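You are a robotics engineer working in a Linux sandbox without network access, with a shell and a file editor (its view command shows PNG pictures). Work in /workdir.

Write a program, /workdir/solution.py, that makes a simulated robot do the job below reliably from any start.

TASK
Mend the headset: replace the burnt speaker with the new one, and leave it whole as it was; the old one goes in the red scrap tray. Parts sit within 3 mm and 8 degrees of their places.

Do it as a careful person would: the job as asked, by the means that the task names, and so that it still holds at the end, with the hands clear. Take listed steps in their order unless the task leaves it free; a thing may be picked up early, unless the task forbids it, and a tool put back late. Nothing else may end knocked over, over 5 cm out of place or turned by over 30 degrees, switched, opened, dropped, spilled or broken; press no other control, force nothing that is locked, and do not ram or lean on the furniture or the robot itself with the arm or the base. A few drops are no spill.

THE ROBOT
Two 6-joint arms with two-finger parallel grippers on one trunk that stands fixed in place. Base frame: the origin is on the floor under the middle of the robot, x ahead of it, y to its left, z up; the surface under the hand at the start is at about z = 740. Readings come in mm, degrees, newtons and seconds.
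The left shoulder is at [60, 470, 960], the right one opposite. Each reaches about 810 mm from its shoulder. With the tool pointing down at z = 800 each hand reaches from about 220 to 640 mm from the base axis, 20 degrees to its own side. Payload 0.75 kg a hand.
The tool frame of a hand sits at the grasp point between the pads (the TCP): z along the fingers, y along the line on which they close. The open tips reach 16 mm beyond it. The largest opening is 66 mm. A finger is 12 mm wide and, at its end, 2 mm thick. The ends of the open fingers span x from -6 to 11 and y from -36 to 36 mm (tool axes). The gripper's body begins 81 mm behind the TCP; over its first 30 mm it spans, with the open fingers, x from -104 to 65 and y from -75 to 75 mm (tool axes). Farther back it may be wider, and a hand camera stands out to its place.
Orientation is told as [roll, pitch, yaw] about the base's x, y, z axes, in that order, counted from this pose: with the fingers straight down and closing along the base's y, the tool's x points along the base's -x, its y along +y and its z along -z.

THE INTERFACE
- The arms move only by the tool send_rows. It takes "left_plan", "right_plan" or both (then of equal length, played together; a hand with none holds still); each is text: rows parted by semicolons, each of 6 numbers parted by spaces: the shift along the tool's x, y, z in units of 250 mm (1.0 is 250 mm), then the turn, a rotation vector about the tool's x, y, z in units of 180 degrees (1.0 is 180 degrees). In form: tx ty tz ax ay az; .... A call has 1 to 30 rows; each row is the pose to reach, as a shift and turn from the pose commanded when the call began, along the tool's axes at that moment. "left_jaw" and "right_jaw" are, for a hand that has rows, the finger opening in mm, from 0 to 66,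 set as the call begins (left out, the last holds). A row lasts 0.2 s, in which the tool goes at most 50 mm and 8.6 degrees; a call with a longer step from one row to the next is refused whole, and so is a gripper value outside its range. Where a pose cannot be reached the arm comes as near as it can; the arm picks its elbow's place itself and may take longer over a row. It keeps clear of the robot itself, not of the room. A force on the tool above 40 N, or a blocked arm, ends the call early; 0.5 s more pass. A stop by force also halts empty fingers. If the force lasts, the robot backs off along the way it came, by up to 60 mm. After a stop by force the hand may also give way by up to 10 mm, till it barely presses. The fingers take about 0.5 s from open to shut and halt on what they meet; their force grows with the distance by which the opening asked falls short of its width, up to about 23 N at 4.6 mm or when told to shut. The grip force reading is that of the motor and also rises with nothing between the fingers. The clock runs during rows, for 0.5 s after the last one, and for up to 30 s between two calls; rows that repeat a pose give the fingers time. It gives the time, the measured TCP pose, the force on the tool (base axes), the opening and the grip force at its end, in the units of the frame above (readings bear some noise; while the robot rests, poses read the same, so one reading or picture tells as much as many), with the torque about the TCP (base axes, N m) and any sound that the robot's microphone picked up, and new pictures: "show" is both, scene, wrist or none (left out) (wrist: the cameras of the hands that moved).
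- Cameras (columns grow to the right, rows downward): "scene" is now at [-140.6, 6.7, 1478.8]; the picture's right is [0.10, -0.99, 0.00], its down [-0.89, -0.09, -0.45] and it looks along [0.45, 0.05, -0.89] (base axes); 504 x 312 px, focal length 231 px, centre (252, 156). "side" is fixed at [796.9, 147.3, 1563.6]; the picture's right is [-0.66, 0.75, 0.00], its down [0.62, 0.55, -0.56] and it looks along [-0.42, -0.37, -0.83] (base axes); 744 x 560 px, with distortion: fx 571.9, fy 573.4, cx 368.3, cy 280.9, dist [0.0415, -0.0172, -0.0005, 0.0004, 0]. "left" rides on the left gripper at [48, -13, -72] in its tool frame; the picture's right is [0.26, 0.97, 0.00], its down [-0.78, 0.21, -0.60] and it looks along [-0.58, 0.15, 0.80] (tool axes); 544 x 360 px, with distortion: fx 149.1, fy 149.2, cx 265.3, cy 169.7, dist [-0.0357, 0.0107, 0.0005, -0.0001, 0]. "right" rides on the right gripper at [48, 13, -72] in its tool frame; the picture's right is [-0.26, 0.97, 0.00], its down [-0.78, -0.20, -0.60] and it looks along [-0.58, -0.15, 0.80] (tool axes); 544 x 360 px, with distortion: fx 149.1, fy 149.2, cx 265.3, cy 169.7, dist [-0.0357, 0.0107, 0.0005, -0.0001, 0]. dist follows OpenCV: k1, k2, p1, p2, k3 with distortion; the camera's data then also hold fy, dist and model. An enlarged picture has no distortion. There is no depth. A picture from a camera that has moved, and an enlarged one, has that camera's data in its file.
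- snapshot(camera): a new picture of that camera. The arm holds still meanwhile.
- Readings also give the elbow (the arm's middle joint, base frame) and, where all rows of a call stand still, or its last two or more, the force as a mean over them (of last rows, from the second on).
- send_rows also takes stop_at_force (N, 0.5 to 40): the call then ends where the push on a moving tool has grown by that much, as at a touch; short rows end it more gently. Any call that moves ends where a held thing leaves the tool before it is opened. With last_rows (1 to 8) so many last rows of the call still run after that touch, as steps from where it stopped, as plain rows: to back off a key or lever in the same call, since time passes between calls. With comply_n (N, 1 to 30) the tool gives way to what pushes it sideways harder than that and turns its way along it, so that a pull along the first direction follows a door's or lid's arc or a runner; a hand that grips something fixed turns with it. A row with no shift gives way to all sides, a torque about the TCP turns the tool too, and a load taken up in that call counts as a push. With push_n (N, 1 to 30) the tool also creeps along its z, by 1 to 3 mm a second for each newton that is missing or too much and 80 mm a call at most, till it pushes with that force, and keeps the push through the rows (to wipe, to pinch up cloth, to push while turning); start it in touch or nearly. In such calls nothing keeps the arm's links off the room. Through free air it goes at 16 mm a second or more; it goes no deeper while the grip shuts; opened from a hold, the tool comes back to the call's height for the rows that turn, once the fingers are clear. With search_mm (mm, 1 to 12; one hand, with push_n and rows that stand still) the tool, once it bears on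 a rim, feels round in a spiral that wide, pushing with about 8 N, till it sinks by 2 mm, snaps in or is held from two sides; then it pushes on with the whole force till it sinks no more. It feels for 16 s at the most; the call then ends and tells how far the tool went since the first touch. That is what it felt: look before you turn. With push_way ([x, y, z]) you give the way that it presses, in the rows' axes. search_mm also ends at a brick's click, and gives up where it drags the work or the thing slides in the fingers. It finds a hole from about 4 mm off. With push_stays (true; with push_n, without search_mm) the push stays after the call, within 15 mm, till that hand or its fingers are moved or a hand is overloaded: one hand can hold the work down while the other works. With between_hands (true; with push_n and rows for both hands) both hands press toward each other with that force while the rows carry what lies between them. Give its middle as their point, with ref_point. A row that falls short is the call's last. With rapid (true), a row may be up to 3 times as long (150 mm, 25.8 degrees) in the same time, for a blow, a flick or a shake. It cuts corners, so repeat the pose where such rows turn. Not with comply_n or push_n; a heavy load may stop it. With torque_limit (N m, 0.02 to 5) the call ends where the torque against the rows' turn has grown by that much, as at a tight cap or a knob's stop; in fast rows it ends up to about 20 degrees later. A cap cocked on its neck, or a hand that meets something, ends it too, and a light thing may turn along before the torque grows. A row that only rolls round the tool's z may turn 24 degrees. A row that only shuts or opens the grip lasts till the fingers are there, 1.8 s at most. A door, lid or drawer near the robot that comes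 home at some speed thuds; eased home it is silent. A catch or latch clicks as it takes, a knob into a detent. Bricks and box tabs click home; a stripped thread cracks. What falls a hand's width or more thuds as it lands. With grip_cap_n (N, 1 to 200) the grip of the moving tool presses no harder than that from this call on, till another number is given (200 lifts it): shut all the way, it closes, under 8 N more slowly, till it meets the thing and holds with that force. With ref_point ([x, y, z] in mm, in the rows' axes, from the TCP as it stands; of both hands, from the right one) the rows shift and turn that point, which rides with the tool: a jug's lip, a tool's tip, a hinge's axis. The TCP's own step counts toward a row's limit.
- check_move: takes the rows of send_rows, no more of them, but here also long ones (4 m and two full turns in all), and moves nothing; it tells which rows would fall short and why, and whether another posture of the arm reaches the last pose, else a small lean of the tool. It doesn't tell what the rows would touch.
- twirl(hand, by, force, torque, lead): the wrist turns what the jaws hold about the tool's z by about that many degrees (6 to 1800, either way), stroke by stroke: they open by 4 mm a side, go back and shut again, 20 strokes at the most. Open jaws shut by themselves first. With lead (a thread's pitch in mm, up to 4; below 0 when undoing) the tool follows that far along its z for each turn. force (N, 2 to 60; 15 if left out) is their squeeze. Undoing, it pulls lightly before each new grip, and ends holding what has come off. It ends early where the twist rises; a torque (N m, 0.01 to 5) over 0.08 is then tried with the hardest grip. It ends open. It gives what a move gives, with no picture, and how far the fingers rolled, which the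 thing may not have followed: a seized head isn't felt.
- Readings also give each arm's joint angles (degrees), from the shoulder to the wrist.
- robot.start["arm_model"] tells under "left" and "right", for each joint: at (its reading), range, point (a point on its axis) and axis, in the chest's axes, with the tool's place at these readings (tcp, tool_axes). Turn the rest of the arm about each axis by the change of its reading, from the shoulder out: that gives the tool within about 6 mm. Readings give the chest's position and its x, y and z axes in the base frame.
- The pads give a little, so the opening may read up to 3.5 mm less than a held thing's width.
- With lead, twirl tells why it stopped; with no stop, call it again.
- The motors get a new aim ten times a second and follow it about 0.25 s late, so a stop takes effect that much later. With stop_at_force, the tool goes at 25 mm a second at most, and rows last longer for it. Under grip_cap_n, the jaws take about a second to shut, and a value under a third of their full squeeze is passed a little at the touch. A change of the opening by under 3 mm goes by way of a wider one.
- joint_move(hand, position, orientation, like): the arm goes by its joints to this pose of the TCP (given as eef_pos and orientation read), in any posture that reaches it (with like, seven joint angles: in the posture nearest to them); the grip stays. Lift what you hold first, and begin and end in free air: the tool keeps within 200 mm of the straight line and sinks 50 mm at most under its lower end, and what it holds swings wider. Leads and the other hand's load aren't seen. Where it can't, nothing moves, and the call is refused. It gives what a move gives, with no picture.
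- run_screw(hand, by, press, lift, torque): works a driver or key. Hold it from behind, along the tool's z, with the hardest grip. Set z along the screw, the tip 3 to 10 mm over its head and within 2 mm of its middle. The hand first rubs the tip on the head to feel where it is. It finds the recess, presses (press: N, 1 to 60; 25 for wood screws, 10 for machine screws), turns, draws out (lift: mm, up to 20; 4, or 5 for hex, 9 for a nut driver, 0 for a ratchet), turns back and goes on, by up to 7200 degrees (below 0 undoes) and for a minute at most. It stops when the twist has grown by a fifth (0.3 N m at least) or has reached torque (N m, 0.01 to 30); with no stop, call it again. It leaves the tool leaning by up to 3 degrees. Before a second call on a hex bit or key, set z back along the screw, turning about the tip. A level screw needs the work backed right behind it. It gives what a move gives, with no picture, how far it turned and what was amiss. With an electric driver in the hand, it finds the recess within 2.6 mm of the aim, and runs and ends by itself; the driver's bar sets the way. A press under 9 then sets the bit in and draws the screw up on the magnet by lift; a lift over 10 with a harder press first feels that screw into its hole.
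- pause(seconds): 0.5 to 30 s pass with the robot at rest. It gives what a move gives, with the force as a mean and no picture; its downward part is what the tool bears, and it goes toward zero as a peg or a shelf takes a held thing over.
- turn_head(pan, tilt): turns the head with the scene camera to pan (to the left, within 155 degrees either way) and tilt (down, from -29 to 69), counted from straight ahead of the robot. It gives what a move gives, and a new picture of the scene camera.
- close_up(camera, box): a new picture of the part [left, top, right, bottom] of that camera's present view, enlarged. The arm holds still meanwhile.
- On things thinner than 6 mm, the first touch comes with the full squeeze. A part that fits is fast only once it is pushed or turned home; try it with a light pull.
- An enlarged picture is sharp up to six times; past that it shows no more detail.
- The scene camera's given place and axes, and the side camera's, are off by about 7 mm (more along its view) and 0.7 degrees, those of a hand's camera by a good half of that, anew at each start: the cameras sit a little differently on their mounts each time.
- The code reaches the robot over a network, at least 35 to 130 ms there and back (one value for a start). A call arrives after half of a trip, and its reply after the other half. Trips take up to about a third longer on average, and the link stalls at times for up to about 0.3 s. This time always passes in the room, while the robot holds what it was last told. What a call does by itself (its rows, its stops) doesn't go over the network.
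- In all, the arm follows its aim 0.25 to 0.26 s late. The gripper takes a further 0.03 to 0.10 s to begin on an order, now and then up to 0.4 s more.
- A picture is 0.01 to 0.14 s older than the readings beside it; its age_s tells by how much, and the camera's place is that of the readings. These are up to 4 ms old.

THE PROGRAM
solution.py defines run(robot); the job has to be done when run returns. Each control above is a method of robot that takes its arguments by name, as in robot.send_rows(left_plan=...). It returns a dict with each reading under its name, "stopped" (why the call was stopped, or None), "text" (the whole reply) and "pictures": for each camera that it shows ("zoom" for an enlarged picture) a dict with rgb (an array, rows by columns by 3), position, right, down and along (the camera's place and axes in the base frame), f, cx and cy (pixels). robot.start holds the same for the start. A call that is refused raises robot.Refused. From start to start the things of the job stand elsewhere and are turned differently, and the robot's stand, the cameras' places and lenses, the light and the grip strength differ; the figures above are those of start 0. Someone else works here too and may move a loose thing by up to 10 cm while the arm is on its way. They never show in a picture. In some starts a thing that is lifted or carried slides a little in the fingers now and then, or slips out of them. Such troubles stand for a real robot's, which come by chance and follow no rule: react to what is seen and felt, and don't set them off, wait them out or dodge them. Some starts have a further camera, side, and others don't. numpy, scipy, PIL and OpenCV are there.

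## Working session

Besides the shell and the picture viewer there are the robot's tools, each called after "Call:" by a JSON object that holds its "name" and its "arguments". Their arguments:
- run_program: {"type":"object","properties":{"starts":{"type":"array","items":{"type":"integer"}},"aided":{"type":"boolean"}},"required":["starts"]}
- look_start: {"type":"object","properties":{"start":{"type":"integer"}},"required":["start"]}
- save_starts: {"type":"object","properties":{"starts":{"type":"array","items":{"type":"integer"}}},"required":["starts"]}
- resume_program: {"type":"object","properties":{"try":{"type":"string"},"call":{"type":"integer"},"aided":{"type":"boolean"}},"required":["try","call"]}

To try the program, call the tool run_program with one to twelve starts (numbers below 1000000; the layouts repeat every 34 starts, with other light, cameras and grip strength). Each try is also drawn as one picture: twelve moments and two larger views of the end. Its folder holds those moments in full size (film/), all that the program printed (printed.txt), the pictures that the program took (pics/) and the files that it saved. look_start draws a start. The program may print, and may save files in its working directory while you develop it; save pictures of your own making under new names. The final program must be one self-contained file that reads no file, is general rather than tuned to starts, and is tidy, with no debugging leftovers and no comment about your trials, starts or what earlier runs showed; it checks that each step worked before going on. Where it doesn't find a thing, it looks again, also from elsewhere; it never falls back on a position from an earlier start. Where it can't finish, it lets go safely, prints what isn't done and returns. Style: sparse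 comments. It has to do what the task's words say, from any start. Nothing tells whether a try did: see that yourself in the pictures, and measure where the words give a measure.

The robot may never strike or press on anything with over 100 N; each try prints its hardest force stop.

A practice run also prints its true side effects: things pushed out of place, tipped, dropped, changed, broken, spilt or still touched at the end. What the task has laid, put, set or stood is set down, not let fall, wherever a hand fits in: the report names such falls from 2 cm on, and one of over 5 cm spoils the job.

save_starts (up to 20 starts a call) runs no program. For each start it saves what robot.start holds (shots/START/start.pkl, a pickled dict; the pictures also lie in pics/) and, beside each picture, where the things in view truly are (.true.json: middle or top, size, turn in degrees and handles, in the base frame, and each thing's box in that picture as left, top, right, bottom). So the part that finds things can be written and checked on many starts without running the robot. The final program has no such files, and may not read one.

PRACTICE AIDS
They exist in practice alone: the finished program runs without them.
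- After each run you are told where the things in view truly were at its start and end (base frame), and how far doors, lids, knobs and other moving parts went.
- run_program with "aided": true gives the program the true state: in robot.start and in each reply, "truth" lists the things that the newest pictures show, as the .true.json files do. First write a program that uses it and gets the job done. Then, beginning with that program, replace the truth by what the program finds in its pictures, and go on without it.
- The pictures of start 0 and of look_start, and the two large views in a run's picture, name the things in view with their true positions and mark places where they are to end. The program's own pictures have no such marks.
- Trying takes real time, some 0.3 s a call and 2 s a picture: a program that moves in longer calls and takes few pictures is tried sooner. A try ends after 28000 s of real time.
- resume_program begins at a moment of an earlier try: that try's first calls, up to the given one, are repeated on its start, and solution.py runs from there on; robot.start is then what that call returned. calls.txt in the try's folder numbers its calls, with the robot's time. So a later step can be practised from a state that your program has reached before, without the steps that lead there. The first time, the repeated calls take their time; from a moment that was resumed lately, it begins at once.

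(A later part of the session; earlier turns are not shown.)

```bash
cd /workdir && cat src/c_hand.py
```

```text
# ---------------------------------------------------------------- the arms

JOINTS = [0, 1, 3, 4, 5, 6]
SAG = vec(0, 1.25, .4, 0, .15, 0)
PLAY = vec(.16, .98, .38, .07, .08, .22)
STILL = vec(.02, .03, .04, .05, .04, .1)
STIFFNESS = vec(43, 265, 227, 78, 37, 10.4)
TIP = vec(4.2, 0, 16)
WRIST = 216.
FINGER = [np.array(hull, float) for hull in (
    [(4.9, 0, 0), (-4.9, 0, 0), (4.9, 2, 0), (-4.9, 2, 0), (15, 26, -53), (16, 5, -54), (-25, 5, -56), (-24, 26, -54)],
    [(15, 6, -52), (15, 24, -53), (21, 5, -61), (23, 27, -61), (23, 6, -68), (23, 27, -70), (-28, 5, -59),
     (-23, 14, -103)],
    [(17, 11, -73), (17, 23, -65), (-23, 11, -72), (24, 5, -93), (7, 39, -93), (-25, 4, -96), (-25, 4, -59)])]


def on_finger(points, side, gap):
    return np.array(points, float) * (1, side, 1) + (0, side * gap / 2, 0)


def finger_edges(gap, camera_y):
    parts = []
    for s in (-1, 1):
        a, b, c, d, e = on_finger([(5.31, 2.91, -2), (8.94, 10.7, -20), (4.88, 0, 0), (-4.85, 0, 0), (-12, 1.9, -20)],
                                  s, gap)
        parts.append(segment(a, b, (1, s, .3), 20))
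        if gap / 2 - s * camera_y > 8:
            parts += [segment(c, d, (0, -s, 0), 12)[2:-2], segment(d, e, (0, -s, 0), 20)[2:]]
    return np.concatenate(parts)


class Hand:
    """An arm with soft, sticky joints. Its poses are those of the point between the fingertips."""

    def __init__(self, robot, side):
        self.robot, self.side = robot, side
        start = robot.start
        model = start['arm_model'][side]
        self.zero = np.array(model['at'])[JOINTS]
        self.points = np.array(model['point'])[JOINTS] + start['chest position']
        self.axes = unit(np.array(model['axis'])[JOINTS])
        self.limits = np.array(model['range'])[JOINTS]
        self.tcp = np.array(model['tcp']) + start['chest position'], orthonormal(np.transpose(model['tool_axes']))
        self.board = HERE
        self.error = np.zeros(9)
        self.cov = np.diag(vec(1.5, 1.5, 2.5, 2.5, 3, 2.5, 10, 10, 6) ** 2)
        # A joint rests at its command plus its sag, less its play in the way it last moved.
        self.sag, self.play = SAG, PLAY
        self.heard, self.out, self.known = '', True, False
        self.read(start)
        self.jaw = self.gap
        p, R, _ = self.chain(self.q)
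        self.lens = View(start['pictures'][side])
        self.told = R.T @ (self.lens.p - p), R.T @ self.lens.R
        self.mount, self.gain = (self.told[0] - TIP, self.told[1]), self.lens.gain
        self.command = self.q.copy()
        self.q_seen = self.q.copy()

    def chain(self, q):
        R, t, axes, points = np.eye(3), np.zeros(3), [], []
        for axis, point, angle in zip(self.axes, self.points, q - self.zero):
            axes.append(R @ axis)
            points.append(R @ point + t)
            turn = rot(axis * angle)
            t, R = t + R @ (point - turn @ point), R @ turn
        p = R @ self.tcp[0] + t
        J = np.r_[np.radians(np.cross(axes, p - np.array(points))).T, np.transpose(axes)]
        return p, R @ self.tcp[1], J

    def read(self, reply):
        self.reply = reply
        self.gap = reply[self.side + '_finger_gap']
        self.heard += ' '.join(line for line in reply.get('text', '').split('\n') if line.startswith('heard'))
        q = np.array(reply[self.side + '_joint angles'])[JOINTS]
        R = Rotation.from_euler('xyz', reply[self.side + '_orientation'], degrees=True).as_matrix() @ DOWN
        self.sense(q, reply[self.side + '_eef_pos'], R, .05)

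    def sense(self, q, p, R, doubt):
        p0, R0, J = self.chain(q)
        w = 1 / vec(.15, .15, .15, .06, .06, .06) ** 2
        miss = np.r_[p - p0, rotvec(R @ R0.T)]
        self.q = q + np.linalg.solve(J.T * w @ J + np.eye(6) / doubt ** 2, J.T * w @ miss)

    def pose(self, q=None, error=None):
        error = self.error if error is None else error
        p, R, _ = self.chain((self.q if q is None else q) + error[:6])
        origin, axes = self.board
        return Pose(axes.T @ (p + R @ TIP + error[6:] - origin), axes.T @ R)

    def shoulder(self):
        origin, axes = self.board
        return axes.T @ (self.points[1] - origin)

    def solve(self, p, R):
        """The joint readings at which the fingertips are there, or None."""
        origin, axes = self.board
        R = axes @ R
        p = axes @ p + origin - self.error[6:] - R @ TIP
        for q in (self.q + self.error[:6], vec(*self.zero[:5], 0)):
            for _ in range(40):
                p0, R0, J = self.chain(q)
                miss = np.r_[p - p0, rotvec(R @ R0.T)]
                if abs(miss).max() < 1e-3:
                    q = wrap(q - self.error[:6])
                    if (q > self.limits[:, 0] + 3).all() and (q < self.limits[:, 1] - 3).all() and q[2] > 17:
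                        return q
                    break
                step = np.linalg.solve(J.T @ J + 1e-4 * np.eye(6), J.T @ miss)
                q = q + step * min(1, 15 / abs(step).max())
                q[2] = max(q[2], 13 + self.error[2])
        return None

    def drive(self, command):
        p, R, _ = self.chain(command)
        angles = Rotation.from_matrix(R @ DOWN).as_euler('xyz', degrees=True)
        try:
            reply = self.robot.joint_move(hand=self.side, position=p.tolist(), orientation=angles.tolist(),
                                          like=np.insert(command, 2, 0).tolist())
        except self.robot.Refused:
            p0, R0, _ = self.chain(self.command)
            row = np.r_[R0.T @ (p - p0) / 250, rotvec(R0.T @ R) / 180]
            count = int(max(norm(row[:3]) / .1, norm(row[3:]) / .04)) + 1
            if count > 30:
                raise Trouble('the %s arm finds no way' % self.side)
            reply = self.rows(np.outer(np.arange(1, count + 1) / count, row))
        self.read(reply)
        self.command = self.q - self.sag if reply['stopped'] else command

    def rows(self, rows, **options):
        options[self.side + '_plan'] = '; '.join(' '.join('%.6f' % v for v in row) for row in rows)
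        return self.robot.send_rows(**options)

    def grip(self, gap, force=None, rows=4):
        options = {self.side + '_jaw': float(np.clip(gap, 0, 66))}
        if force:
            options['grip_cap_n'] = force
        self.read(self.rows(np.zeros((rows, 6)), **options))
        self.jaw = gap

    def go(self, p, R, force=None, straight=False):
        """Move the fingertips there, leading each joint by its lag.

        With a force (on the fingertips, upward) the joints' yield to it is made up for; without, the lag is learnt.
        A straight move first takes up the joints' play.
        """
        q = self.solve(p, R)
        if q is None:
            raise Trouble('the %s arm cannot reach %s' % (self.side, p.round()))
        start = self.q
        way = np.sign(q - start) * (abs(q - start) > STILL)
        lead = way * self.play - self.sag
        if force:
            J = self.chain(q + self.error[:6])[2]
            lead = lead - J[2] * force * np.degrees(1) ** 2 / 1000 / STIFFNESS
        if straight and abs(start + lead - self.command)[:3].max() > .6:
            self.drive(start + lead - .2 * way * self.play)
        self.drive(q + lead)
        if force is None and not self.reply['stopped']:
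            miss = (self.q - q).clip(-.6, .6)
            miss = miss * ((way * (self.q - start) > .03) | (way * miss < 0))
            self.sag = self.sag + .6 * miss
            self.play = np.clip(self.play - .1 * way * miss, .5 * PLAY, 1.8 * PLAY)
        return self.pose()[0] - p

    def reach(self, p, R, within):
        for _ in range(3):
            miss = self.go(p, R)
            if norm(miss * (1, 1, .4)) < within:
                break

    def picture(self, box=None):
        """A picture in the frame of the fingertips."""
        if box is None:
            reply = self.robot.snapshot(camera=self.side)
        else:
            reply = self.robot.close_up(camera=self.side, box=[int(round(v)) for v in box])
        view = View(reply['pictures'][self.side]) if box is None else View(reply['pictures']['zoom'], self.gain)
        self.gain = view.gain
        R = view.R @ self.told[1].T
        self.sense(self.q, view.p - R @ self.told[0], R, .3)
        view.p, view.R = self.mount
        for side in (-1, 1):
            for hull in FINGER:
                view.cover(on_finger(hull, side, self.gap))
        if box is None:
            view.free[int(.88 * view.size[1]):] = 0
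        return view

    def calibrate(self):
        """Find the camera's place from the outline of the fingers."""
        middle = self.lens.at(*self.mount).project(vec(0, 0, -8))
        shots = []
        for gap in (66, 40, 18):
            self.grip(gap)
            shots.append((self.picture(np.r_[middle - (105, 65), middle + (105, 75)]), self.gap))
        p0, R0 = self.mount
        grid = np.stack(np.meshgrid(*[np.arange(-16, 16.1, 1.6)] * 3), -1).reshape(-1, 3)
        score = 0
        for view, gap in shots:
            dark = cv2.GaussianBlur(-np.log(view.rgb.max(2) + 20), (0, 0), 3)
            edges = finger_edges(gap, p0[1])[::2]
            n = view.normals(edges)[1]
            uv = view.project(edges[None, :, 0] - grid[:, None])
            score = score + (sample(dark, uv - 4 * n) - sample(dark, uv + 4 * n)).clip(-1, .6).sum(1)
        x = np.r_[grid[score.argmax()], 0, 0, 0]
        for span in (8, 5, 3, 2):
            pairs = []
            for view, gap in shots:
                edges = finger_edges(gap, p0[1] + x[1])
                uv, n = view.at(p0 + x[:3], rot(x[3:]) @ R0).normals(edges)
                seen, drop = find_steps(-view.rgb.mean(2), uv, n, span)
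                ok = (drop > 12) & (uv > 3).all(1) & (uv < view.size - 4).all(1)
                pairs.append((view, edges[ok, 0], seen[ok], n[ok]))

            def miss(y):
                return np.concatenate([((view.at(p0 + y[:3], rot(y[3:]) @ R0).project(P) - seen) * n).sum(1)
                                       for view, P, seen, n in pairs])
            x, _ = robust_fit(miss, x, 0 * x, np.diag(vec(8, 8, 8, .35, .35, .35) ** -2), span / 4)
        self.mount = p0 + x[:3], rot(x[3:]) @ R0
        return (abs(miss(x)) < .6).sum() > 150

    def in_board(self, view, error=None):
        p, R = self.pose(error=error)
        return view.at(p + R @ self.mount[0], R @ self.mount[1])

    def look(self):
        """Take a picture and correct the hand's pose by the board in it; gives the view in the board's frame."""
        view = self.picture()
        way = abs(self.q - self.q_seen)
        drift = np.r_[.05 + .1 * np.minimum(way, 1) + .008 * way, [.15 + .02 * way[:3].max()] * 3]
        self.cov, self.q_seen = self.cov + np.diag(drift ** 2), self.q.copy()

        def place(x):
            return self.in_board(view, x)
        x, H, agree = fit_board(place, self.error, self.error, np.linalg.inv(self.cov), (7, 4, 2.5, 2))
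        edges = np.concatenate([BLUE_EDGES, WHITE_EDGES])[:, 0]
        expected = view.shows(place(x).project(edges)).sum()
        if agree < .5 * expected or self.cov[1, 1] > 1:
            wide = self.cov + np.diag(vec(.3, .3, .5, .5, .5, .5, 1, 1, 1) ** 2)
            other = search_board(place, self.error, wide)
            if other[2] > agree + 5:
                x, H, agree = other
        if agree >= max(30, .3 * expected):
            self.error, self.cov, self.known = x, np.linalg.inv(H), True
        self.agree = agree, int(expected)
        return place(self.error)

    def zoom(self, P):
        """An enlarged picture of these points, in the board's frame."""
        return self.in_board(self.picture(self.in_board(self.lens).box(P)))
```

```bash
cd /workdir && cat src/d_parts.py src/e_plan.py
```

```text
# ---------------------------------------------------------------- the look of the parts

ANY, DARK, RED, ORANGE, BLUE = (0, 0, 0), (0, 0, -1), (1, -1, 0), (1, 0, -1), (0, -2, 2)
SPOKES = circle(0, 1, 72)[:, 0]
CORNERS = 23. * np.array([(1, 1, 0), (-1, 1, 0), (-1, -1, 0), (1, -1, 0)])
RACK_HOLES = np.outer((-60, -20, 20, 60), (0, 1, 0))
GRILLE = np.array([n * heading(90 + 360 * k / n) for n in (6, 12, 18) for k in range(n)])
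PIN_GRIP = 6.
Solid = collections.namedtuple('Solid', 'profile tint hollow', defaults=(ANY, False))
Lines = collections.namedtuple('Lines', 'edges tint', defaults=(ANY,))
Circles = collections.namedtuple('Circles', 'radius z middles tint', defaults=(np.zeros((1, 3)), ANY))

# A shape lists turned solids (corners r, z about the part's middle) and circles on them, the upper ones first.
PAD = [Solid(np.sign(SPOKES[::2, :2]) * abs(SPOKES[::2, :2]) ** .7 * (8, 12.5) + (36, .5), ANY, True)]
SCREEN = [Solid([(27.5, 3.5), (27.5, -3.3)], RED)]
GASKET = [Solid([(23, 3.5), (22.9, -3.6), (16.5, 2.5), (16.5, 3.4)], ORANGE, True)]
SPEAKER = [Circles(7.55, 6.6), Circles(17.4, 7), Solid([(18.2, 6.55), (20, 5.3), (19.9, -.9)])]
PIN, HELD_PIN = ([Circles(3.82, z + 9.4), Solid([(3.85, z + 9.4), (4.45, z + 8.6), (4.42, z + .5)]),
                  Solid([(1.95, z + .5), (1.9, z - 7.9), (1, z - 9.35)])] for z in (0, -PIN_GRIP))
PLATE = [Circles(1.33, 6, GRILLE), Solid([(25.25, 5.75), (25.5, -3.4)]), Circles(3, -3.45, CORNERS),
         Solid([(39.05, -3.75), (39.05, -5.6)], BLUE)]
RACK_TOP = [Circles(3.15, 0, RACK_HOLES), Circles(2.35, -1.2, RACK_HOLES, DARK),
            Lines(rectangle((0, 0, 0), (22, 142), 0, (100, 12)))]
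CUP = [Circles(2.25, -.3, CORNERS), Circles(27.6, -.1), Circles(41.1, .1)]


def silhouette(solid, view):
    """The outline of a solid, seen in its own frame; it is then covered in the view."""
    profile = np.array(solid.profile, float)
    sight = profile @ (1, 1j) - (SPOKES @ view.p + 1j * view.p[2])[:, None]
    angle = np.angle(sight / sight.mean(1, keepdims=True)) * np.sign(view.p[2] - profile[:, 1].mean())
    edges, outlines = [], []
    for sign, corner in ((1, angle.argmax(1)), (-1, angle.argmin(1)))[:1 + solid.hollow]:
        line = (SPOKES * profile[corner, :1] + UP * profile[corner, 1:])[np.arange(-1, len(SPOKES))]
        uv = view.project(line)
        way = np.r_[0, np.linalg.norm(np.diff(uv, axis=0), axis=1).cumsum()]
        count = int(np.clip(way[-1] / 5, 12, 80))
        at = (np.arange(count) + .5) * way[-1] / count
        P, ahead = (np.transpose([np.interp(at + d, way, c) for c in line.T]) for d in (0, .01))
        edges.append(np.stack([P, unit(ahead - P), sign * unit(P * (1, 1, 0))], 1)[view.shows(view.project(P))])
        outlines.append(uv.round().astype(np.int32))
    cv2.fillPoly(view.free, outlines, 0)
    cv2.polylines(view.free, outlines, True, 0, 2)
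    return np.concatenate(edges)


def trace(shape, view, pose, front=()):
    """The edges of a part that the parts in front leave in view (in its own frame), their tints and pieces."""
    free = view.free.copy()
    for pieces, at in list(front) + [(shape, pose)]:
        found, local = [], view.within(at)
        local.free = free
        for number, piece in enumerate(pieces):
            if isinstance(piece, Solid):
                edges = silhouette(piece, local)
            elif isinstance(piece, Lines):
                edges = piece.edges[local.shows(local.project(piece.edges[:, 0]))]
            else:
                count = int(np.clip(piece.radius * view.scale(at.p) * 1.2, 6, 72))
                edges = np.tile(circle(UP * piece.z, piece.radius, count), (len(piece.middles), 1, 1))
                edges[:, 0] += np.repeat(piece.middles, count, 0)
                edges = edges[local.shows(local.project(edges[:, 0]))]
            found.append((edges, np.tile(vec(*piece.tint), (len(edges), 1)), np.full(len(edges), number)))
    return [np.concatenate(part) for part in zip(*found)]


def moved(pose, x):
    return Pose(pose.p + x[:3], rot(x[3:]) @ pose.R)


def scan(shape, view, pose, steps, grain, front=()):
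    """How well the picture matches the part after each of these small moves."""
    edges, tints, _ = trace(shape, view, pose, front)
    if len(edges) < 10:
        return np.zeros(len(steps))
    keep = np.linspace(0, len(edges) - 1, min(len(edges), 120)).astype(int)
    n = view.within(pose).normals(edges[keep])[1]
    uv, J = jacobian(lambda x: view.within(moved(pose, x)).project(edges[keep, 0]), np.zeros(6))
    uv = uv + np.moveaxis(J @ steps.T, -1, 0)
    blur = max(.7, .4 * grain * view.scale(pose.p))
    image = view.tones(round(blur * 2) / 2)
    drop = contrast(sample(image, uv - 1.3 * blur * n) - sample(image, uv + 1.3 * blur * n), tints[keep])
    return (np.tanh(drop / .25) * view.shows(uv)).sum(1) / max(len(keep), 30)


def settle(shape, view, pose, doubt, x, front=()):
    """Fit a part to the picture from the move x on; gives its pose and the share of its edges that were found."""
    info, scale = np.diag(doubt ** -2), view.scale(pose.p)
    for span in np.maximum(vec(1.6, 1, .6, .4) * scale, 1.5):
        edges, tints, _ = trace(shape, view, moved(pose, x), front)
        if len(edges) < 15:
            return pose, 0.
        uv, n = view.within(moved(pose, x)).normals(edges)
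        seen, drop = find_steps(view.tones(0), uv, n, span, max(1, span / 6), tints)
        ok = (drop > .06) & view.shows(seen)
        if ok.sum() < 8:
            return pose, 0.

        def miss(y):
            return ((view.within(moved(pose, y)).project(edges[ok, 0]) - seen[ok]) * n[ok]).sum(1)
        x, _ = robust_fit(miss, x, 0 * x, info, span / 3, max(.5, span / 5) * np.sqrt(ok.sum() / 20), 3)
    return moved(pose, x), (abs(miss(x)) < max(.8, .25 * scale)).sum() / len(edges)


def grid(reach, grain):
    axes = [np.linspace(-r, r, 2 * int(round(r / g)) + 1) * (r > g / 2) for r, g in zip(reach, grain)]
    return np.stack(np.meshgrid(*axes), -1).reshape(-1, len(reach))


def peaks(steps, score, count, apart):
    for _ in range(count):
        best = steps[score.argmax()]
        yield best
        score = np.where(np.linalg.norm(steps - best, axis=1) < apart, -1, score)


def fit(shape, view, pose, doubt, front=(), grain=None):
    """Like settle, from a guess that is off by up to twice the doubt (mm and degrees)."""
    doubt = vec(*doubt)
    side = max(1., doubt[:2].max() / 3)
    steps = grid(2 * doubt, grain or (side, side, 4, 90, 90, 4))
    score = scan(shape, view, pose, steps, side, front) - .005 * ((steps / doubt) ** 2).sum(1)
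    fits = []
    for x in peaks(steps, score, 3, 2.5 * side):
        fits.append(settle(shape, view, pose, doubt, x, front))
        if fits[-1][1] > .85:
            break
    return max(fits, key=lambda result: result[1])


def ground(P):
    return np.where((abs(P[..., :2] - BOARD_MIDDLE[:2]) < BOARD_SIZE / 2).all(-1), BOARD_Z, TABLE_Z)


def resting(P, height):
    """The ways in which a part may lie there: flat, or tipped over the board's edge."""
    yield Pose(vec(P[0], P[1], ground(P) + height / 2), np.eye(3))
    out = abs(P[:2] - BOARD_MIDDLE[:2]) - BOARD_SIZE / 2
    if -20 < out.max() < 35:
        k = out.argmax()
        axis = np.cross(UP, np.eye(3)[k] * np.sign(P[k] - BOARD_MIDDLE[k]))
        for tilt in (18, 38):
            yield Pose(vec(P[0], P[1], TABLE_Z + height / 2 + tilt / 6), rot(axis * tilt))


def search(shape, height, view, middle, half):
    """Places in this area where the picture may show the part, with the share of its edges found there."""
    steps, found = grid((20, 20, 0, 0, 0, 0), (2.5,) * 6), []
    for cell in grid(half, (40, 40)) + middle[:2]:
        for pose in resting(cell, height):
            if view.shows(view.project(pose.p)) and view.scale(pose.p) > .45:
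                score = scan(shape, view, pose, steps, 2.5)
                found.append((score.max(), moved(pose, steps[score.argmax()])))
    found.sort(key=lambda result: -result[0])
    return [fit(shape, view, pose, (2.5, 2.5, 3, 8, 8, .1)) for _, pose in found[:10]]


def find_tray(view, middle, half):
    """The middle of the tray's floor and how sure that is."""
    rgb, seen, P = overhead(view, middle, np.add(half, 50), BOARD_Z + 9, .5)
    votes = np.where(rgb[..., 0] > 1.7 * rgb[..., 1:].max(-1) + 25, 1, -1) * seen.astype(np.float32)
    offsets, best = grid((66, 66), (2, 2)), (0, None)
    for yaw in range(0, 90, 10):
        square = abs(offsets @ rot([0, 0, yaw])[:2, :2]).max(1).reshape(67, 67)
        kernel = ((square < 44) * 1. - ((square > 48) & (square < 58))).astype(np.float32)
        score = cv2.filter2D(votes, -1, kernel / abs(kernel).sum(), borderType=cv2.BORDER_CONSTANT)
        if score.max() > best[0]:
            best = score.max(), P.reshape(-1, 3)[score.argmax()]
    if best[0] < .4:
        return None, 0
    floor = ground(best[1]) + 4
    return view.on_plane(view.project(best[1]), floor + 5)[0] - 5 * UP, best[0]


# ---------------------------------------------------------------- choosing a grip

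class Part:
    """A part of the headset. Its pose is that of its middle; seat and hold are counted from the cup's face and it."""

    def __init__(self, name, shape, radius, height, seat, width, opening, hold, snaps=False, spins=False, tone=0):
        self.name, self.shape, self.radius, self.height, self.seat = name, shape, radius, height, seat
        self.width, self.opening, self.hold = width, opening, hold
        self.snaps, self.spins, self.tone = snaps, spins, tone
        self.pose, self.where = Pose(UP * CUP_Z + seat, np.eye(3)), 'cup'

    def rim(self, pose=None, margin=0):
        p, R = pose or self.pose
        return np.concatenate([SPOKES[::6] * (self.radius + margin) + UP * s * self.height / 2
                               for s in (-1, 1)]) @ R.T + p

    def block(self):
        return [*self.pose.p[:2], self.radius, self.rim()[:, 2].max()]


CUP_Z = 767.
YAWS = np.arange(0, 360, 10)
LEANS = np.arange(-24, 37, 4)
Grip = collections.namedtuple('Grip', 'cost hand held turn')
# Things to keep clear of are upright cylinders: x, y, radius and top.
HEADSET = np.array([(0, 0, 50, 760), (0, -138, 50, 795), (48, 0, 12, 772), (48, -138, 12, 772)]
                   + [(x, -69 + s * y, 16, 793) for s in (-1, 1)
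                      for x, y in ((76, 69), (96, 68), (116, 62), (134, 52), (149, 38), (159, 21), (163, 0))]
                   + [(RACK[0], RACK[1] + y, 13, RACK[2]) for y in range(-60, 61, 10)], float)


def hand_points(gap):
    points = [(65, y, -88) for y in (-30, 0, 30)] + [(-104, y, -97) for y in (-40, 0, 40)]
    points += [(x, y, -97) for x in (-30, 30) for y in (-75, 75)]
    for d in (0, 3, 6, 9, 14, 22, 32, 44, 56):
        section = [(4.9 + .2 * d, 0), (-4.9 - .36 * d, 0), (0, 0), (4.9 + .2 * d, 2 + .44 * d),
                   (-4.9 - .36 * d, 2 + .44 * d), (0, 2 + .44 * d)]
        points += [(x, s * (gap / 2 + y), -d) for x, y in section for s in (-1, 1)]
    return np.array(points, float)


def holds(part):
    """Ways to hold a level part: the fingertips' places and turns about its middle (kind by yaw), and their costs."""
    is_pin = part.shape is PIN
    sides = (-36, 36) if part.shape is PAD else (0,)
    p, R, cost = [], [], []
    for lean, side, ahead in itertools.product(LEANS, sides, (-3, -1.5, 0, 1.5, 3, 4.5) if is_pin else (0,)):
        sin, cos = np.sin(np.radians(lean)), np.cos(np.radians(lean))
        off_pad = abs(ahead * cos - 3 * sin) * is_pin
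        if off_pad < 3.6:
            p.append(vec(ahead, side, part.hold + 3.5 * abs(sin) * (not is_pin)))
            R.append(tool(0, lean))
            cost.append(((lean - (16 if is_pin else 4)) / 14) ** 2 + (off_pad / 1.8) ** 2)
    turns = np.array([rot([0, 0, yaw]) for yaw in YAWS])
    return np.einsum('yij,kj->kyi', turns, p), np.einsum('yij,kjl->kyil', turns, R), np.array(cost)[:, None]


def crowding(part, p, R, blocks):
    """The cost of how near the hand comes to other things in these poses."""
    points = np.concatenate([hand_points(part.opening), hand_points(part.width)[12:40]])
    P = (p[..., None, :] + points @ np.swapaxes(R, -1, -2)).astype(np.float32)
    low = (P[..., 2] - ground(P)).min(-1)
    clear = np.full(p.shape[:-1], 9.)
    for x, y, radius, top in blocks[np.linalg.norm(blocks[:, :2] - p[0, 0, :2], axis=1) < blocks[:, 2] + 170]:
        gap = np.maximum(np.hypot(P[..., 0] - x, P[..., 1] - y) - radius, 2 * (P[..., 2] - top))
        clear = np.minimum(clear, gap.min(-1))
    return ((4 - clear).clip(0) / 1.7) ** 2 + 30 * (1 - clear).clip(0) + 30 * (.3 - low).clip(0)


def strain(hand, p, R):
    """The cost of these poses to the arm: a long reach, or a wrist turned far from straight."""
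    arm = p - R[..., 2] * WRIST - hand.shoulder()
    reach = np.linalg.norm(arm, axis=-1)
    twist = np.degrees(np.arccos((unit(arm[..., :2]) * -unit(R[..., :2, 0])).sum(-1).clip(-1, 1)))
    return ((reach - 540).clip(0) / 18) ** 2 + 3 * (reach - 588).clip(0) + (twist / 90) ** 2 + (twist - 150).clip(0)


def efforts(hands, part, pose, blocks):
    """For each hand, the cost of each hold on the part in this pose."""
    p, R, cost = holds(part)
    tilt = level(pose.R)[0]
    p, R = p @ tilt.T + pose.p, tilt @ R
    slant = np.degrees(np.arccos(-R[..., 2, 2].clip(-1, 1)))
    cost = cost / 2 + crowding(part, p, R, blocks) + ((slant - 25).clip(0) / 8) ** 2 + (8 * R[..., 2, 1]) ** 2
    return np.array([cost + strain(hand, p, R) for hand in hands])


def choose(hands, part, goal, here, there):
    """The cheapest grip that suits both ends of a carry, and the turn about the vertical between them."""
    p, R, _ = holds(part)
    yaw = level(part.pose.R)[1]
    turns = wrap(YAWS) if part.spins else [wrap(level(goal.R)[1] - yaw)]
    total = np.stack([here + np.roll(there, -int(round(turn / 10)), -1) + abs(turn) / 120 for turn in turns], -1)
    for index in np.argsort(total, axis=None)[:60]:
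        h, kind, k, t = np.unravel_index(index, total.shape)
        held = inverse(compose(Pose(np.zeros(3), rot([0, 0, -yaw])), Pose(p[kind, k], R[kind, k])))
        end = Pose(goal.p, level(goal.R)[0] @ rot([0, 0, yaw + turns[t]]))
        if all(hands[h].solve(*compose(pose, inverse(held))) is not None for pose in (part.pose, end)):
            return Grip(total[h, kind, k, t], hands[h], held, turns[t])
    return Grip(np.inf, None, None, 0)
```

```bash
cd /workdir && cat src/f_job.py
```

```text
# ---------------------------------------------------------------- the job

class Lost(Exception):
    """The part is not in the fingers, or not where it was thought to be."""


class Job:
    def __init__(self, robot):
        self.robot = robot
        self.hands = [Hand(robot, side) for side in ('left', 'right')]
        self.cup, self.rack = Pose(UP * CUP_Z, np.eye(3)), Pose(RACK, np.eye(3))
        self.pad = Part('ear pad', PAD, 44, 26, 13 * UP, 16, 32, 2, snaps=True, tone=-1)
        self.screen = Part('dust screen', SCREEN, 27.5, 7, 10 * UP, 55, 66, -1.8, snaps=True)
        self.pins = [Part('pin', PIN, 4.5, 19, c + 2.5 * UP, 9, 18, 3.7, snaps=True, spins=True) for c in CORNERS]
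        self.plate = Part('plate', PLATE, 39, 12, 6 * UP, 51, 62, 0)
        self.gasket = Part('gasket', GASKET, 23, 7, 7 * UP, 46, 57, -1.5)
        self.old = Part('burnt speaker', SPEAKER, 20, 14, UP, 40, 51, 1.2, spins=True, tone=-1)
        self.new = Part('new speaker', SPEAKER, 20, 14, UP, 40, 51, 1.2, spins=True, tone=1)
        self.new.where = 'unknown'
        self.parts = [self.pad, self.screen, *self.pins, self.plate, self.gasket, self.old, self.new]
        self.head = self.tray = self.holding = self.held = self.gripped = None
        self.slots = {}

    # ------------------------------------------------------------ what is where

    def seat(self, part):
        return shifted(self.cup, part.seat)

    def slot(self, pin):
        return shifted(self.rack, RACK_HOLES[self.slots[pin]] - .5 * UP)

    def blocks(self, but=None):
        blocks = [(*self.cup.p[:2], 41.5, self.cup.p[2])]
        if self.tray is not None:
            blocks += [(*(self.tray + 50 * u)[:2], 9, self.tray[2] + 16) for u in SPOKES[::3]]
        for part in self.parts:
            if part is self.plate and part is not but:
                x, y, _, top = part.block()
                blocks += [(x, y, 25.5, top), (x, y, 39, top - 9.5)]
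            elif part is not but and part.where != 'unknown':
                blocks.append(part.block())
        return np.r_[HEADSET, blocks]

    def set_cup(self, pose):
        self.cup = pose
        for part in self.parts:
            if part.where == 'cup':
                part.pose = self.seat(part)

    def see_cup(self, view, front=(), doubt=(1.5, 1.5, 1.5, 1, 1, 1.5)):
        """Measure the cup by its face, or by the plate on it."""
        front = list(front)
        for part in self.parts:
            if part.where == 'cup' and part is not self.plate:
                front.append((part.shape[:2] if part in self.pins else part.shape, part.pose))
            elif part.where == 'cup':
                pose, share = fit(PLATE, view, part.pose, doubt, front)
                pose = shifted(pose, -part.seat)
                break
        else:
            pose, share = fit(CUP, view, self.cup, doubt, front)
        if share > .5:
            self.set_cup(pose)
        return share > .5

    def see_rack(self, view, front=()):
        pins = [pin for pin in self.pins if pin.where == 'rack']
        front = list(front) + [(PIN[:2], pin.pose) for pin in pins]
        pose, share = fit(RACK_TOP, view, self.rack, (1.5, 1.5, 1.5, .7, .7, .7), front)
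        if share > .5:
            self.rack = pose
            for pin in pins:
                pin.pose = self.slot(pin)
        return share > .5

    def hole_filled(self, view, pin):
        hole, around = (np.median(sample(view.rgb[..., 0], view.project(self.slot(pin).p + SPOKES * r))) for r in (1, 3.9))
        return hole > .65 * around

    def looks_right(self, part, view, pose):
        top = sample(view.rgb, view.project(SPOKES * part.radius * .72 @ pose.R.T + shifted(pose, UP * 6).p))
        return part.tone * (np.median(top[:, 0]) - 125) >= 0

    def identify(self, part, view, near):
        """Fit a loose part whose tilt and turn are not known."""
        yaw = level(near.R)[1]
        guesses = [near] + [Pose(p, R @ rot([0, 0, yaw])) for p, R in resting(near.p, part.height)]
        doubt = vec(4, 4, 3, 8, 8, .1)
        if part is self.plate:
            guesses = [Pose(p, R @ rot([0, 0, turn])) for p, R in guesses for turn in (0, -60, 60)]
            doubt[5] = 15
        pose, share = max((fit(part.shape, view, guess, doubt) for guess in guesses), key=lambda result: result[1])
        if share > .55 and self.looks_right(part, view, pose):
            part.pose, part.where = pose, 'loose'
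            return True
        return False

    def hunt(self, part, view, zoom, middle, half):
        """Search a view for the part, and check the likeliest places in enlarged pictures."""
        found = [result for result in search(part.shape, part.height, view, middle, half)
                 if result[1] > .35 and self.looks_right(part, view, result[0])
                 and norm((result[0].p - OTHER_CUP)[:2]) > 30]
        tried = []
        for pose, _ in sorted(found, key=lambda result: -result[1]):
            if len(tried) < 3 and all(norm(pose.p - p) > 15 for p in tried):
                tried.append(pose.p)
                pose = Pose(pose.p, pose.R @ rot([0, 0, level(part.pose.R)[1]]))
                if self.identify(part, zoom(part.rim(pose, 10)), pose):
                    return True
        return False

    def head_zoom(self, P):
        view = View(self.robot.close_up(camera='scene', box=self.head.box(P))['pictures']['zoom'], self.head.gain)
        return view.at(self.head.p, self.head_turn @ view.R)

    def overviews(self):
        """Pictures of the whole workplace with a way to enlarge them: from the head, then from the hands."""
        self.withdraw()
        for y in (-200, 110):
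            yield self.head_zoom(vec(-25, y, BOARD_Z) + SPOKES * (160, 200, 0)), self.head_zoom
        for hand, y in zip(self.hands[::-1] * 2, (-270, 190, -100, 30)):
            self.travel(hand, self.station(hand, vec(-20, y, 0)))
            yield hand.look(), hand.zoom

    def locate(self, part, hand=None):
        if hand and self.hunt(part, hand.look(), hand.zoom, part.pose.p, (120, 120)):
            return
        for view, zoom in self.overviews():
            if self.hunt(part, view, zoom, vec(-30, -40, 0), (160, 360)):
                return
        raise Trouble('the %s is nowhere to be seen' % part.name)

    def locate_tray(self):
        for view, _ in self.overviews():
            tray, _ = find_tray(view, (0, -40), (200, 400))
            if tray is not None:
                self.tray = tray
                return
        raise Trouble('the scrap tray is nowhere to be seen')

    def survey(self):
        self.withdraw()
        for pan, tilt in ((0, 60), (0, 50), (15, 55), (-15, 55), (0, 40)):
            view = View(self.robot.turn_head(pan=pan, tilt=tilt)['pictures']['scene'])
            found = find_board(view)
            if found:
                break
        else:
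            raise Trouble('the board with the headset is nowhere to be seen')
        board, self.head = found
        self.head_turn = self.head.R @ view.R.T
        for hand in self.hands:
            hand.board = board
        self.locate_tray()
        self.locate(self.new)

    # ------------------------------------------------------------ moving about

    def station(self, hand, P):
        """A pose high over this place."""
        arm = (P - hand.shoulder()) * (1, 1, 0)
        return Pose((hand.shoulder() + unit(arm) * min(norm(arm), 540)) * (1, 1, 0) + 860 * UP, tool(bearing(arm)))

    def withdraw(self, but=None):
        for hand, side in zip(self.hands, (1, -1)):
            if hand.out and hand is not but:
                p, R = hand.pose()
                if p[2] < 850:
                    hand.go(vec(p[0], p[1], 850), R, straight=True)
                hand.go(*compose(inverse(hand.board), Pose(vec(300, side * 430, 930), tool(-15 * side))))
                hand.out = False

    def enter(self, hand, P):
        """Bring a hand from its rest to the board, and let it learn where it is."""
        self.withdraw(but=hand)
        hand.out = True
        p, R = self.station(hand, P)
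        hand.go(p + 20 * UP, R)
        if not hand.known:
            for turn in (0, 20, -20):
                if hand.calibrate():
                    break
                hand.go(p + 20 * UP, rot([0, 0, turn]) @ R)
        for step in (0 * UP, 40 * UP, vec(-60, 0, 20), vec(-60, 0, 80)):
            hand.go(p + step, R)
            hand.look()
            if hand.known:
                return
        raise Trouble('the %s hand does not see the board' % hand.side)

    def check_hold(self, hand):
        part = self.holding
        if part:
            part.pose = compose(hand.pose(), self.held)
            if not part.width - 5 < hand.gap < part.width + 3:
                self.holding = None
                raise Lost

    def travel(self, hand, pose):
        """Go there over whatever lies between, no higher than need be."""
        if not hand.out:
            self.enter(hand, pose.p)
        start, q = hand.pose(), hand.solve(*pose)
        if q is None:
            raise Trouble('the %s arm cannot reach %s' % (hand.side, pose.p.round()))
        if norm((pose.p - start.p)[:2]) > 8 or norm(rotvec(pose.R @ start.R.T)) > 12:
            count = int(max(norm(pose.p - start.p) / 160, abs(q - hand.q).max() / 70)) + 1
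            path = [hand.pose(hand.q + (q - hand.q) * t) for t in np.linspace(0, 1, 6 * count + 1)]
            points = hand_points(hand.gap)
            if self.holding:
                points = np.r_[points, self.holding.rim(self.held)]
            P = np.concatenate([points @ R.T + p * (1, 1, 0) for p, R in path])
            blocks = self.blocks(self.holding)
            near = np.linalg.norm(P[:, None, :2] - blocks[:, :2], axis=-1) < blocks[:, 2] + 10
            z = (np.where(near, blocks[:, 3], BOARD_Z).max(1) - P[:, 2]).max() + 13
            if start.p[2] < z - 3:
                hand.go(vec(*start.p[:2], z), start.R, straight=True)
                self.check_hold(hand)
            for p, R in path[6::6]:
                hand.go(vec(*p[:2], max(z, pose.p[2], min(p[2], z + 25))), R)
                self.check_hold(hand)
        if norm(hand.pose().p - pose.p) > 2:
            hand.go(*pose)
            self.check_hold(hand)

    def lower(self, hand, pose, step=5):
        """Go down to the pose in short steps; gives the height at which something held the hand up."""
        above = hand.pose().p[2] - pose.p[2]
        for height in np.linspace(above, 0, int(max(above, 0) / step) + 2)[1:]:
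            miss = hand.go(pose.p + height * UP, pose.R, force=0)
            if miss[2] > 2.5:
                break
        return height + miss[2]

    def rise(self, hand, heights):
        p, R = hand.pose()
        for height in heights:
            hand.go(p + height * UP, R, straight=True)
            self.check_hold(hand)

    def work(self, hand, pose, way, limit, travel):
        """Pull (way 1) or push (-1) along a vertical, ever harder, till a catch gives or the hand has gone so far."""
        hand.heard, force = '', 1.
        for _ in range(30):
            z = hand.pose().p[2]
            if 'pop' in hand.heard or 'snap' in hand.heard or force > limit or (z - pose.p[2]) * way > travel:
                break
            miss = hand.go(vec(*pose.p[:2], z + 1.8 * way), pose.R, force=-way * force)
            force = max(0, force - way * miss[2])
            self.check_hold(hand)
        hand.go(vec(*pose.p[:2], hand.pose().p[2]), pose.R, force=0)
        return ('pop' if way > 0 else 'snap') in hand.heard

    # ------------------------------------------------------------ taking and putting

    def plan(self, part, goal):
        blocks = self.blocks(part)
        return choose(self.hands, part, goal, *(efforts(self.hands, part, pose, blocks) for pose in (part.pose, goal)))

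    def measure(self, hand, part):
        """Fit the part where it should be, in a close picture."""
        if part in self.pins and part.where in ('cup', 'rack'):
            view = hand.zoom(part.rim(margin=26))
            if part.where == 'rack':
                return self.see_rack(view) and self.hole_filled(view, part)
            if not self.see_cup(view):
                return False
            pose, share = fit(PIN[1:2], view, part.pose, (.6, .6, .4, 1, 1, .1))
            part.pose = Pose(pose.p, part.pose.R)
            return share > .4
        view = hand.zoom(part.rim(margin=8 if part.radius > 30 or part.where != 'cup' else 45 - part.radius))
        if part.where != 'cup':
            return self.identify(part, view, part.pose)
        if part is not self.pad and self.see_cup(view, doubt=(2, 2, 2, 1, 1, 3)) and part is self.plate:
            return True
        pose, share = fit(part.shape, view, part.pose, (2, 2, 2, 1.5, 1.5, .1))
        if part is self.pad and share > .4:
            self.set_cup(Pose(shifted(pose, -part.seat).p, self.cup.R))
        part.pose = Pose(pose.p, part.pose.R)
        return share > .4

    def pick(self, part, goal):
        """Take the part with a grip that suits its goal, and draw it clear; gives the hand and the goal, turned."""
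        for _ in range(5):
            grip = self.plan(part, goal)
            if grip.hand is None or grip.cost > 150:
                raise Trouble('no hand gets at the %s' % part.name)
            hand, before = grip.hand, part.pose
            pose = compose(part.pose, inverse(grip.held))
            above = part.block()[3] - pose.p[2] + 10
            self.travel(hand, Pose(pose.p + above * UP, pose.R))
            if abs(hand.gap - part.opening) > 2:
                hand.grip(part.opening)
            hand.look()
            if not self.measure(hand, part):
                raise Lost
            if norm(part.pose.p - before.p) < 7 and norm(rotvec(part.pose.R @ before.R.T)) < 7:
                break
        pose = compose(part.pose, inverse(grip.held))
        hand.reach(pose.p + (above - 6) * UP, pose.R, 1.5)
        if self.lower(hand, pose, 7) > 3:
            self.rise(hand, [above])
            raise Lost
        within = 1. if part in self.pins else 1.5
        if norm((hand.pose().p - pose.p) * (1, 1, .8)) > within:
            hand.reach(*pose, within)
        hand.grip(0, 25 if part in self.pins else 15, 7)
        self.holding = part
        self.held = self.gripped = compose(inverse(hand.pose()), part.pose)
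        self.check_hold(hand)
        fast, loose = part.where == 'cup' and part.snaps, part.where == 'loose'
        if fast and not self.work(hand, hand.pose(), 1, 20, 20):
            self.release(hand, part)
            raise Lost
        part.where = 'hand'
        self.rise(hand, [5] if fast else [8] if loose else [4, 9, 15])
        return hand, Pose(goal.p, level(goal.R)[0] @ rot([0, 0, level(before.R)[1] + grip.turn]))

    def release(self, hand, part):
        self.holding = None
        hand.grip(part.opening - 3)
        self.rise(hand, [5, part.height / 2 - part.hold + 12])

    def see_held(self, hand, view):
        """Measure how the part sits in the fingers."""
        part, local = self.holding, view.within(hand.pose())
        if part in self.pins:
            # A pin slides along its axis and swivels about the grip; its size tells too little of its distance.
            local.free = np.ones_like(local.free)
            for hull in FINGER:
                local.cover(on_finger(hull, np.sign(local.p[1]), hand.gap), 1)
            p, R = shifted(self.gripped, PIN_GRIP * UP)
            x = unit(np.cross((0, 1, 0), R[:, 2]))
            grip = Pose(p * (1, 0, 1), np.c_[x, (0, 1, 0), np.cross(x, (0, 1, 0))])
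            held, share = fit(HELD_PIN, local.within(grip), HERE, (.15, .4, 2, 1, 10, .1), grain=(1, 1, .7, 90, 3, 90))
            held = shifted(compose(grip, held), -PIN_GRIP * UP)
            held = Pose(held.p, swing(R[:, 2], held.R[:, 2]) @ R)
        else:
            turn = 1.5 if part is self.plate else .1
            held, share = fit(part.shape, local, self.held, (1.5, 1, 1.5, 2, 3, turn))
            if share < .8:
                held, share = max((held, share), fit(part.shape, local, self.held, (4, 1, 4, 3, 10, 3 * turn)),
                                  key=lambda result: result[1])
        if share > .4:
            self.held = held
            part.pose = compose(hand.pose(), held)
        return share > .4

    def aim(self, goal):
        """The pose of the hand that puts the held part on the goal, with no needless turn about its own axis."""
        part = self.holding
        R = goal.R if part is self.plate else swing(part.pose.R[:, 2], goal.R[:, 2]) @ part.pose.R
        return compose(Pose(goal.p, R), inverse(self.held))

    def set_down(self, hand, goal):
        part = self.holding
        self.travel(hand, compose(Pose(goal.p + 12 * UP, goal.R), inverse(self.held)))
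        hand.look()
        self.see_held(hand, hand.zoom(part.rim(margin=8)))
        pose = self.aim(goal)
        self.lower(hand, Pose(pose.p - 2 * UP, pose.R), 7)
        part.pose, part.where = Pose(compose(hand.pose(), self.held).p, goal.R), 'loose'
        self.release(hand, part)
        if not self.measure(hand, part):
            raise Lost

    def insert(self, hand, goal, where):
        """Put the held part into the cup or the rack; tells whether it snapped in."""
        part, is_pin = self.holding, self.holding in self.pins
        goal_of, see = (self.slot, self.see_rack) if where == 'rack' else (self.seat, self.see_cup)
        clear = {self.pad: 12, self.screen: 6.5, self.plate: 10.5, self.gasket: 4.5, self.new: 6}.get(part, 9.7)

        def judge():
            """See the part and its goal in one picture."""
            view = hand.zoom(np.r_[part.rim(margin=4), part.rim(goal_of(part), 21 if is_pin else max(46 - part.radius, 4))])
            self.see_held(hand, view)
            see(view, [(part.shape, part.pose)])
            return view

        self.travel(hand, compose(Pose(goal.p + (clear + (14 if is_pin else 10)) * UP, goal.R), inverse(self.held)))
        hand.look()
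        for _ in range(5):
            for _ in range(4):
                judge()
                pose, now = self.aim(goal_of(part)), hand.pose()
                if norm(now.p - pose.p - (clear + 4) * UP) < 3 and norm(rotvec(now.R @ pose.R.T)) < 2:
                    break
                hand.reach(pose.p + (clear + 4) * UP, pose.R, 1.5)
                self.check_hold(hand)
            hand.heard = ''
            short = self.lower(hand, Pose(pose.p - .5 * UP, pose.R), 3 if is_pin else 5)
            self.check_hold(hand)
            if short < (clear - 3 if part.snaps else 3):
                break
            if is_pin:
                self.feel_tip(hand, judge(), goal_of(part))
            hand.go(pose.p + (clear + 4) * UP, pose.R, straight=True)
        else:
            raise Trouble('the %s does not go into the %s' % (part.name, where))
        snapped = 'snap' in hand.heard
        if where == 'cup' and part.snaps and not snapped:
            snapped = self.work(hand, pose, -1, 13, 2.5)
        part.where, part.pose = where, goal_of(part)
        self.release(hand, part)
        return snapped

    def feel_tip(self, hand, view, goal):
        """A pin that has missed its hole stands on the face beside it: that tells its distance from the camera."""
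        tip = shifted(self.holding.pose, -9.5 * UP).p
        step = (tip - view.p) * (goal.p[2] + .5 - tip[2]) / (tip[2] - view.p[2])
        if norm(step) < 7 and norm((tip + step - goal.p)[:2]) > 1.2:
            step = hand.pose().R.T @ step
            self.held, self.gripped = (Pose(p + step, R) for p, R in (self.held, self.gripped))

    def press(self, hand, part):
        """Press a part home with the fingertips."""
        R = hand.pose().R
        corner = R @ vec(4.5 * np.sign(-R[2, 0]), 0, 0)
        p = shifted(self.seat(part), UP * part.height / 2).p - corner
        hand.grip({self.pad: 66, self.screen: 30}.get(part, 0))
        self.travel(hand, Pose(p + 16 * UP, R))
        hand.reach(p + 10 * UP, R, .6)
        hand.heard = ''
        self.lower(hand, Pose(p, R), 4)
        snapped = 'snap' in hand.heard or self.work(hand, Pose(p, R), -1, 24, 2.5)
        self.rise(hand, [6, 14])
        hand.grip(part.opening)
        return snapped

    def seated(self, hand, part):
        """Whether a close picture shows the part in its place; if not, it counts as loose."""
        view = hand.zoom(part.rim(margin=26 if part in self.pins else max(46 - part.radius, 8)))
        part.where = 'loose'
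        shape = PIN[:2] if part in self.pins else part.shape
        part.pose, share = fit(shape, view, part.pose, (1.5, 1.5, 2.5, 4, 4, 3 if part is self.plate else .1))
        self.see_cup(view, [(shape, part.pose)])
        p, R = compose(inverse(self.seat(part)), part.pose)
        if (share > .4 and norm(p[:2]) < 2.2 and p[2] < 2.5 and angle_between(R[:, 2], UP) < 3 + 4 * part.snaps
                and (part is not self.plate or abs(wrap(level(R)[1], 90)) < 1.8)):
            part.where = 'cup'
        return part.where == 'cup'

    # ------------------------------------------------------------ the steps

    def carry(self, part, goal_of, finish):
        """Take a part and finish with it, finding it again wherever it gets lost."""
        for _ in range(6):
            try:
                if finish(*self.pick(part, goal_of())):
                    return
            except Lost:
                hand = next((hand for hand in self.hands if hand.out), None)
                if hand:
                    hand.grip(60)
                    p, R = hand.pose()
                    hand.go(vec(p[0], p[1], max(p[2], 825)), R, straight=True)
                if part.where == 'cup':
                    part.pose = self.seat(part)
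                elif part.where != 'rack':
                    self.locate(part, hand)
        raise Trouble('the %s does not stay in the fingers or in its place' % part.name)

    def parking(self, part):
        """A free place on the board that one hand reaches well from where the part is."""
        spots = grid((BOARD_SIZE / 2 - part.radius - 8) // 10 * 10, (10, 10)) + BOARD_MIDDLE[:2]
        blocks = np.r_[self.blocks(part), [(0, 0, 50, 0), (*LABEL[:2], 25, 0), (*RACK[:2] - (0, 40), 40, 0),
                                           (*RACK[:2] + (0, 40), 40, 0), (*self.tray[:2], 62, 0)]]
        room = (np.linalg.norm(spots[:, None] - blocks[:, :2], axis=-1) - blocks[:, 2]).min(1) - part.radius
        far = [[(np.linalg.norm(P - hand.shoulder()[:2], axis=-1) - 530).clip(0) / 30 for P in (part.pose.p[:2], spots)]
               for hand in self.hands]
        cost = np.min([a ** 2 + b ** 2 for a, b in far], 0) + np.linalg.norm(spots, axis=1) / 60
        best = spots[(cost + ((24 - room).clip(0) / 3) ** 2).argmin()]
        return Pose(vec(*best, BOARD_Z + part.height / 2), rot([0, 0, level(part.pose.R)[1]]))

    def lay_aside(self, part):
        def finish(hand, goal):
            self.set_down(hand, goal)
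            return True
        self.carry(part, lambda: self.parking(part), finish)

    def rack_pins(self):
        costs = np.zeros((4, 4))
        for k, pin in enumerate(self.pins):
            blocks = self.blocks(pin)
            here = efforts(self.hands, pin, pin.pose, blocks)
            for hole in range(4):
                self.slots[pin] = hole
                there = efforts(self.hands, pin, self.slot(pin), blocks)
                costs[k, hole] = (here.min(-1) + there.min(-1)).min()
        order = min(itertools.permutations(range(4)), key=lambda holes: (costs[range(4), holes] ** 2).sum())
        self.slots = dict(zip(self.pins, order))
        for pin in self.pins:
            def finish(hand, goal):
                self.insert(hand, goal, 'rack')
                if not self.measure(hand, pin):
                    pin.where = 'loose'
                    raise Lost
                return True
            self.carry(pin, lambda: self.slot(pin), finish)

    def scrap(self, part):
        def goal_of():
            return Pose(self.tray + UP * part.height / 2, np.eye(3))

        def finish(hand, goal):
            for _ in range(3):
                self.travel(hand, compose(Pose(goal_of().p + 50 * UP, goal.R), inverse(self.held)))
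                tray, _ = find_tray(hand.look(), self.tray[:2], (130, 130))
                if tray is None:
                    raise Trouble('the scrap tray is gone')
                moved_by, self.tray = norm(tray - self.tray), tray
                if moved_by < 12:
                    break
            self.set_down(hand, Pose(goal_of().p, goal.R))
            return norm((part.pose.p - self.tray)[:2]) < 28
        self.carry(part, goal_of, finish)

    def put_back(self, part):
        def finish(hand, goal):
            snapped = self.insert(hand, goal, 'cup')
            if part.snaps and not snapped and not self.press(hand, part):
                self.seated(hand, part)
                part.where = 'loose'
                return False
            return self.seated(hand, part) or part.snaps
        self.carry(part, lambda: self.seat(part), finish)

    def steps(self):
        yield 'find the headset, the tray and the new speaker', self.survey
        for part in (self.pad, self.screen):
            yield 'take off the ' + part.name, lambda part=part: self.lay_aside(part)
        yield 'pull the pins', self.rack_pins
        for part in (self.plate, self.gasket):
            yield 'take off the ' + part.name, lambda part=part: self.lay_aside(part)
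        yield 'put the burnt speaker in the tray', lambda: self.scrap(self.old)
        for part in (self.new, self.gasket, self.plate, *self.pins, self.screen, self.pad):
            yield 'fit the ' + part.name, lambda part=part: self.put_back(part)

    def let_go(self):
        hand = next((hand for hand in self.hands if hand.out), None)
        try:
            if self.holding:
                self.rise(hand, [10])
                self.set_down(hand, self.parking(self.holding))
        except (Lost, Trouble):
            hand.grip(60)
        self.withdraw()


def run(robot):
    job = Job(robot)
    steps = list(job.steps())
    try:
        while steps:
            steps[0][1]()
            steps.pop(0)
    except Trouble as trouble:
        print('Stopped: %s. Not done: %s.' % (trouble, '; '.join(name for name, _ in steps)))
    job.let_go()
```

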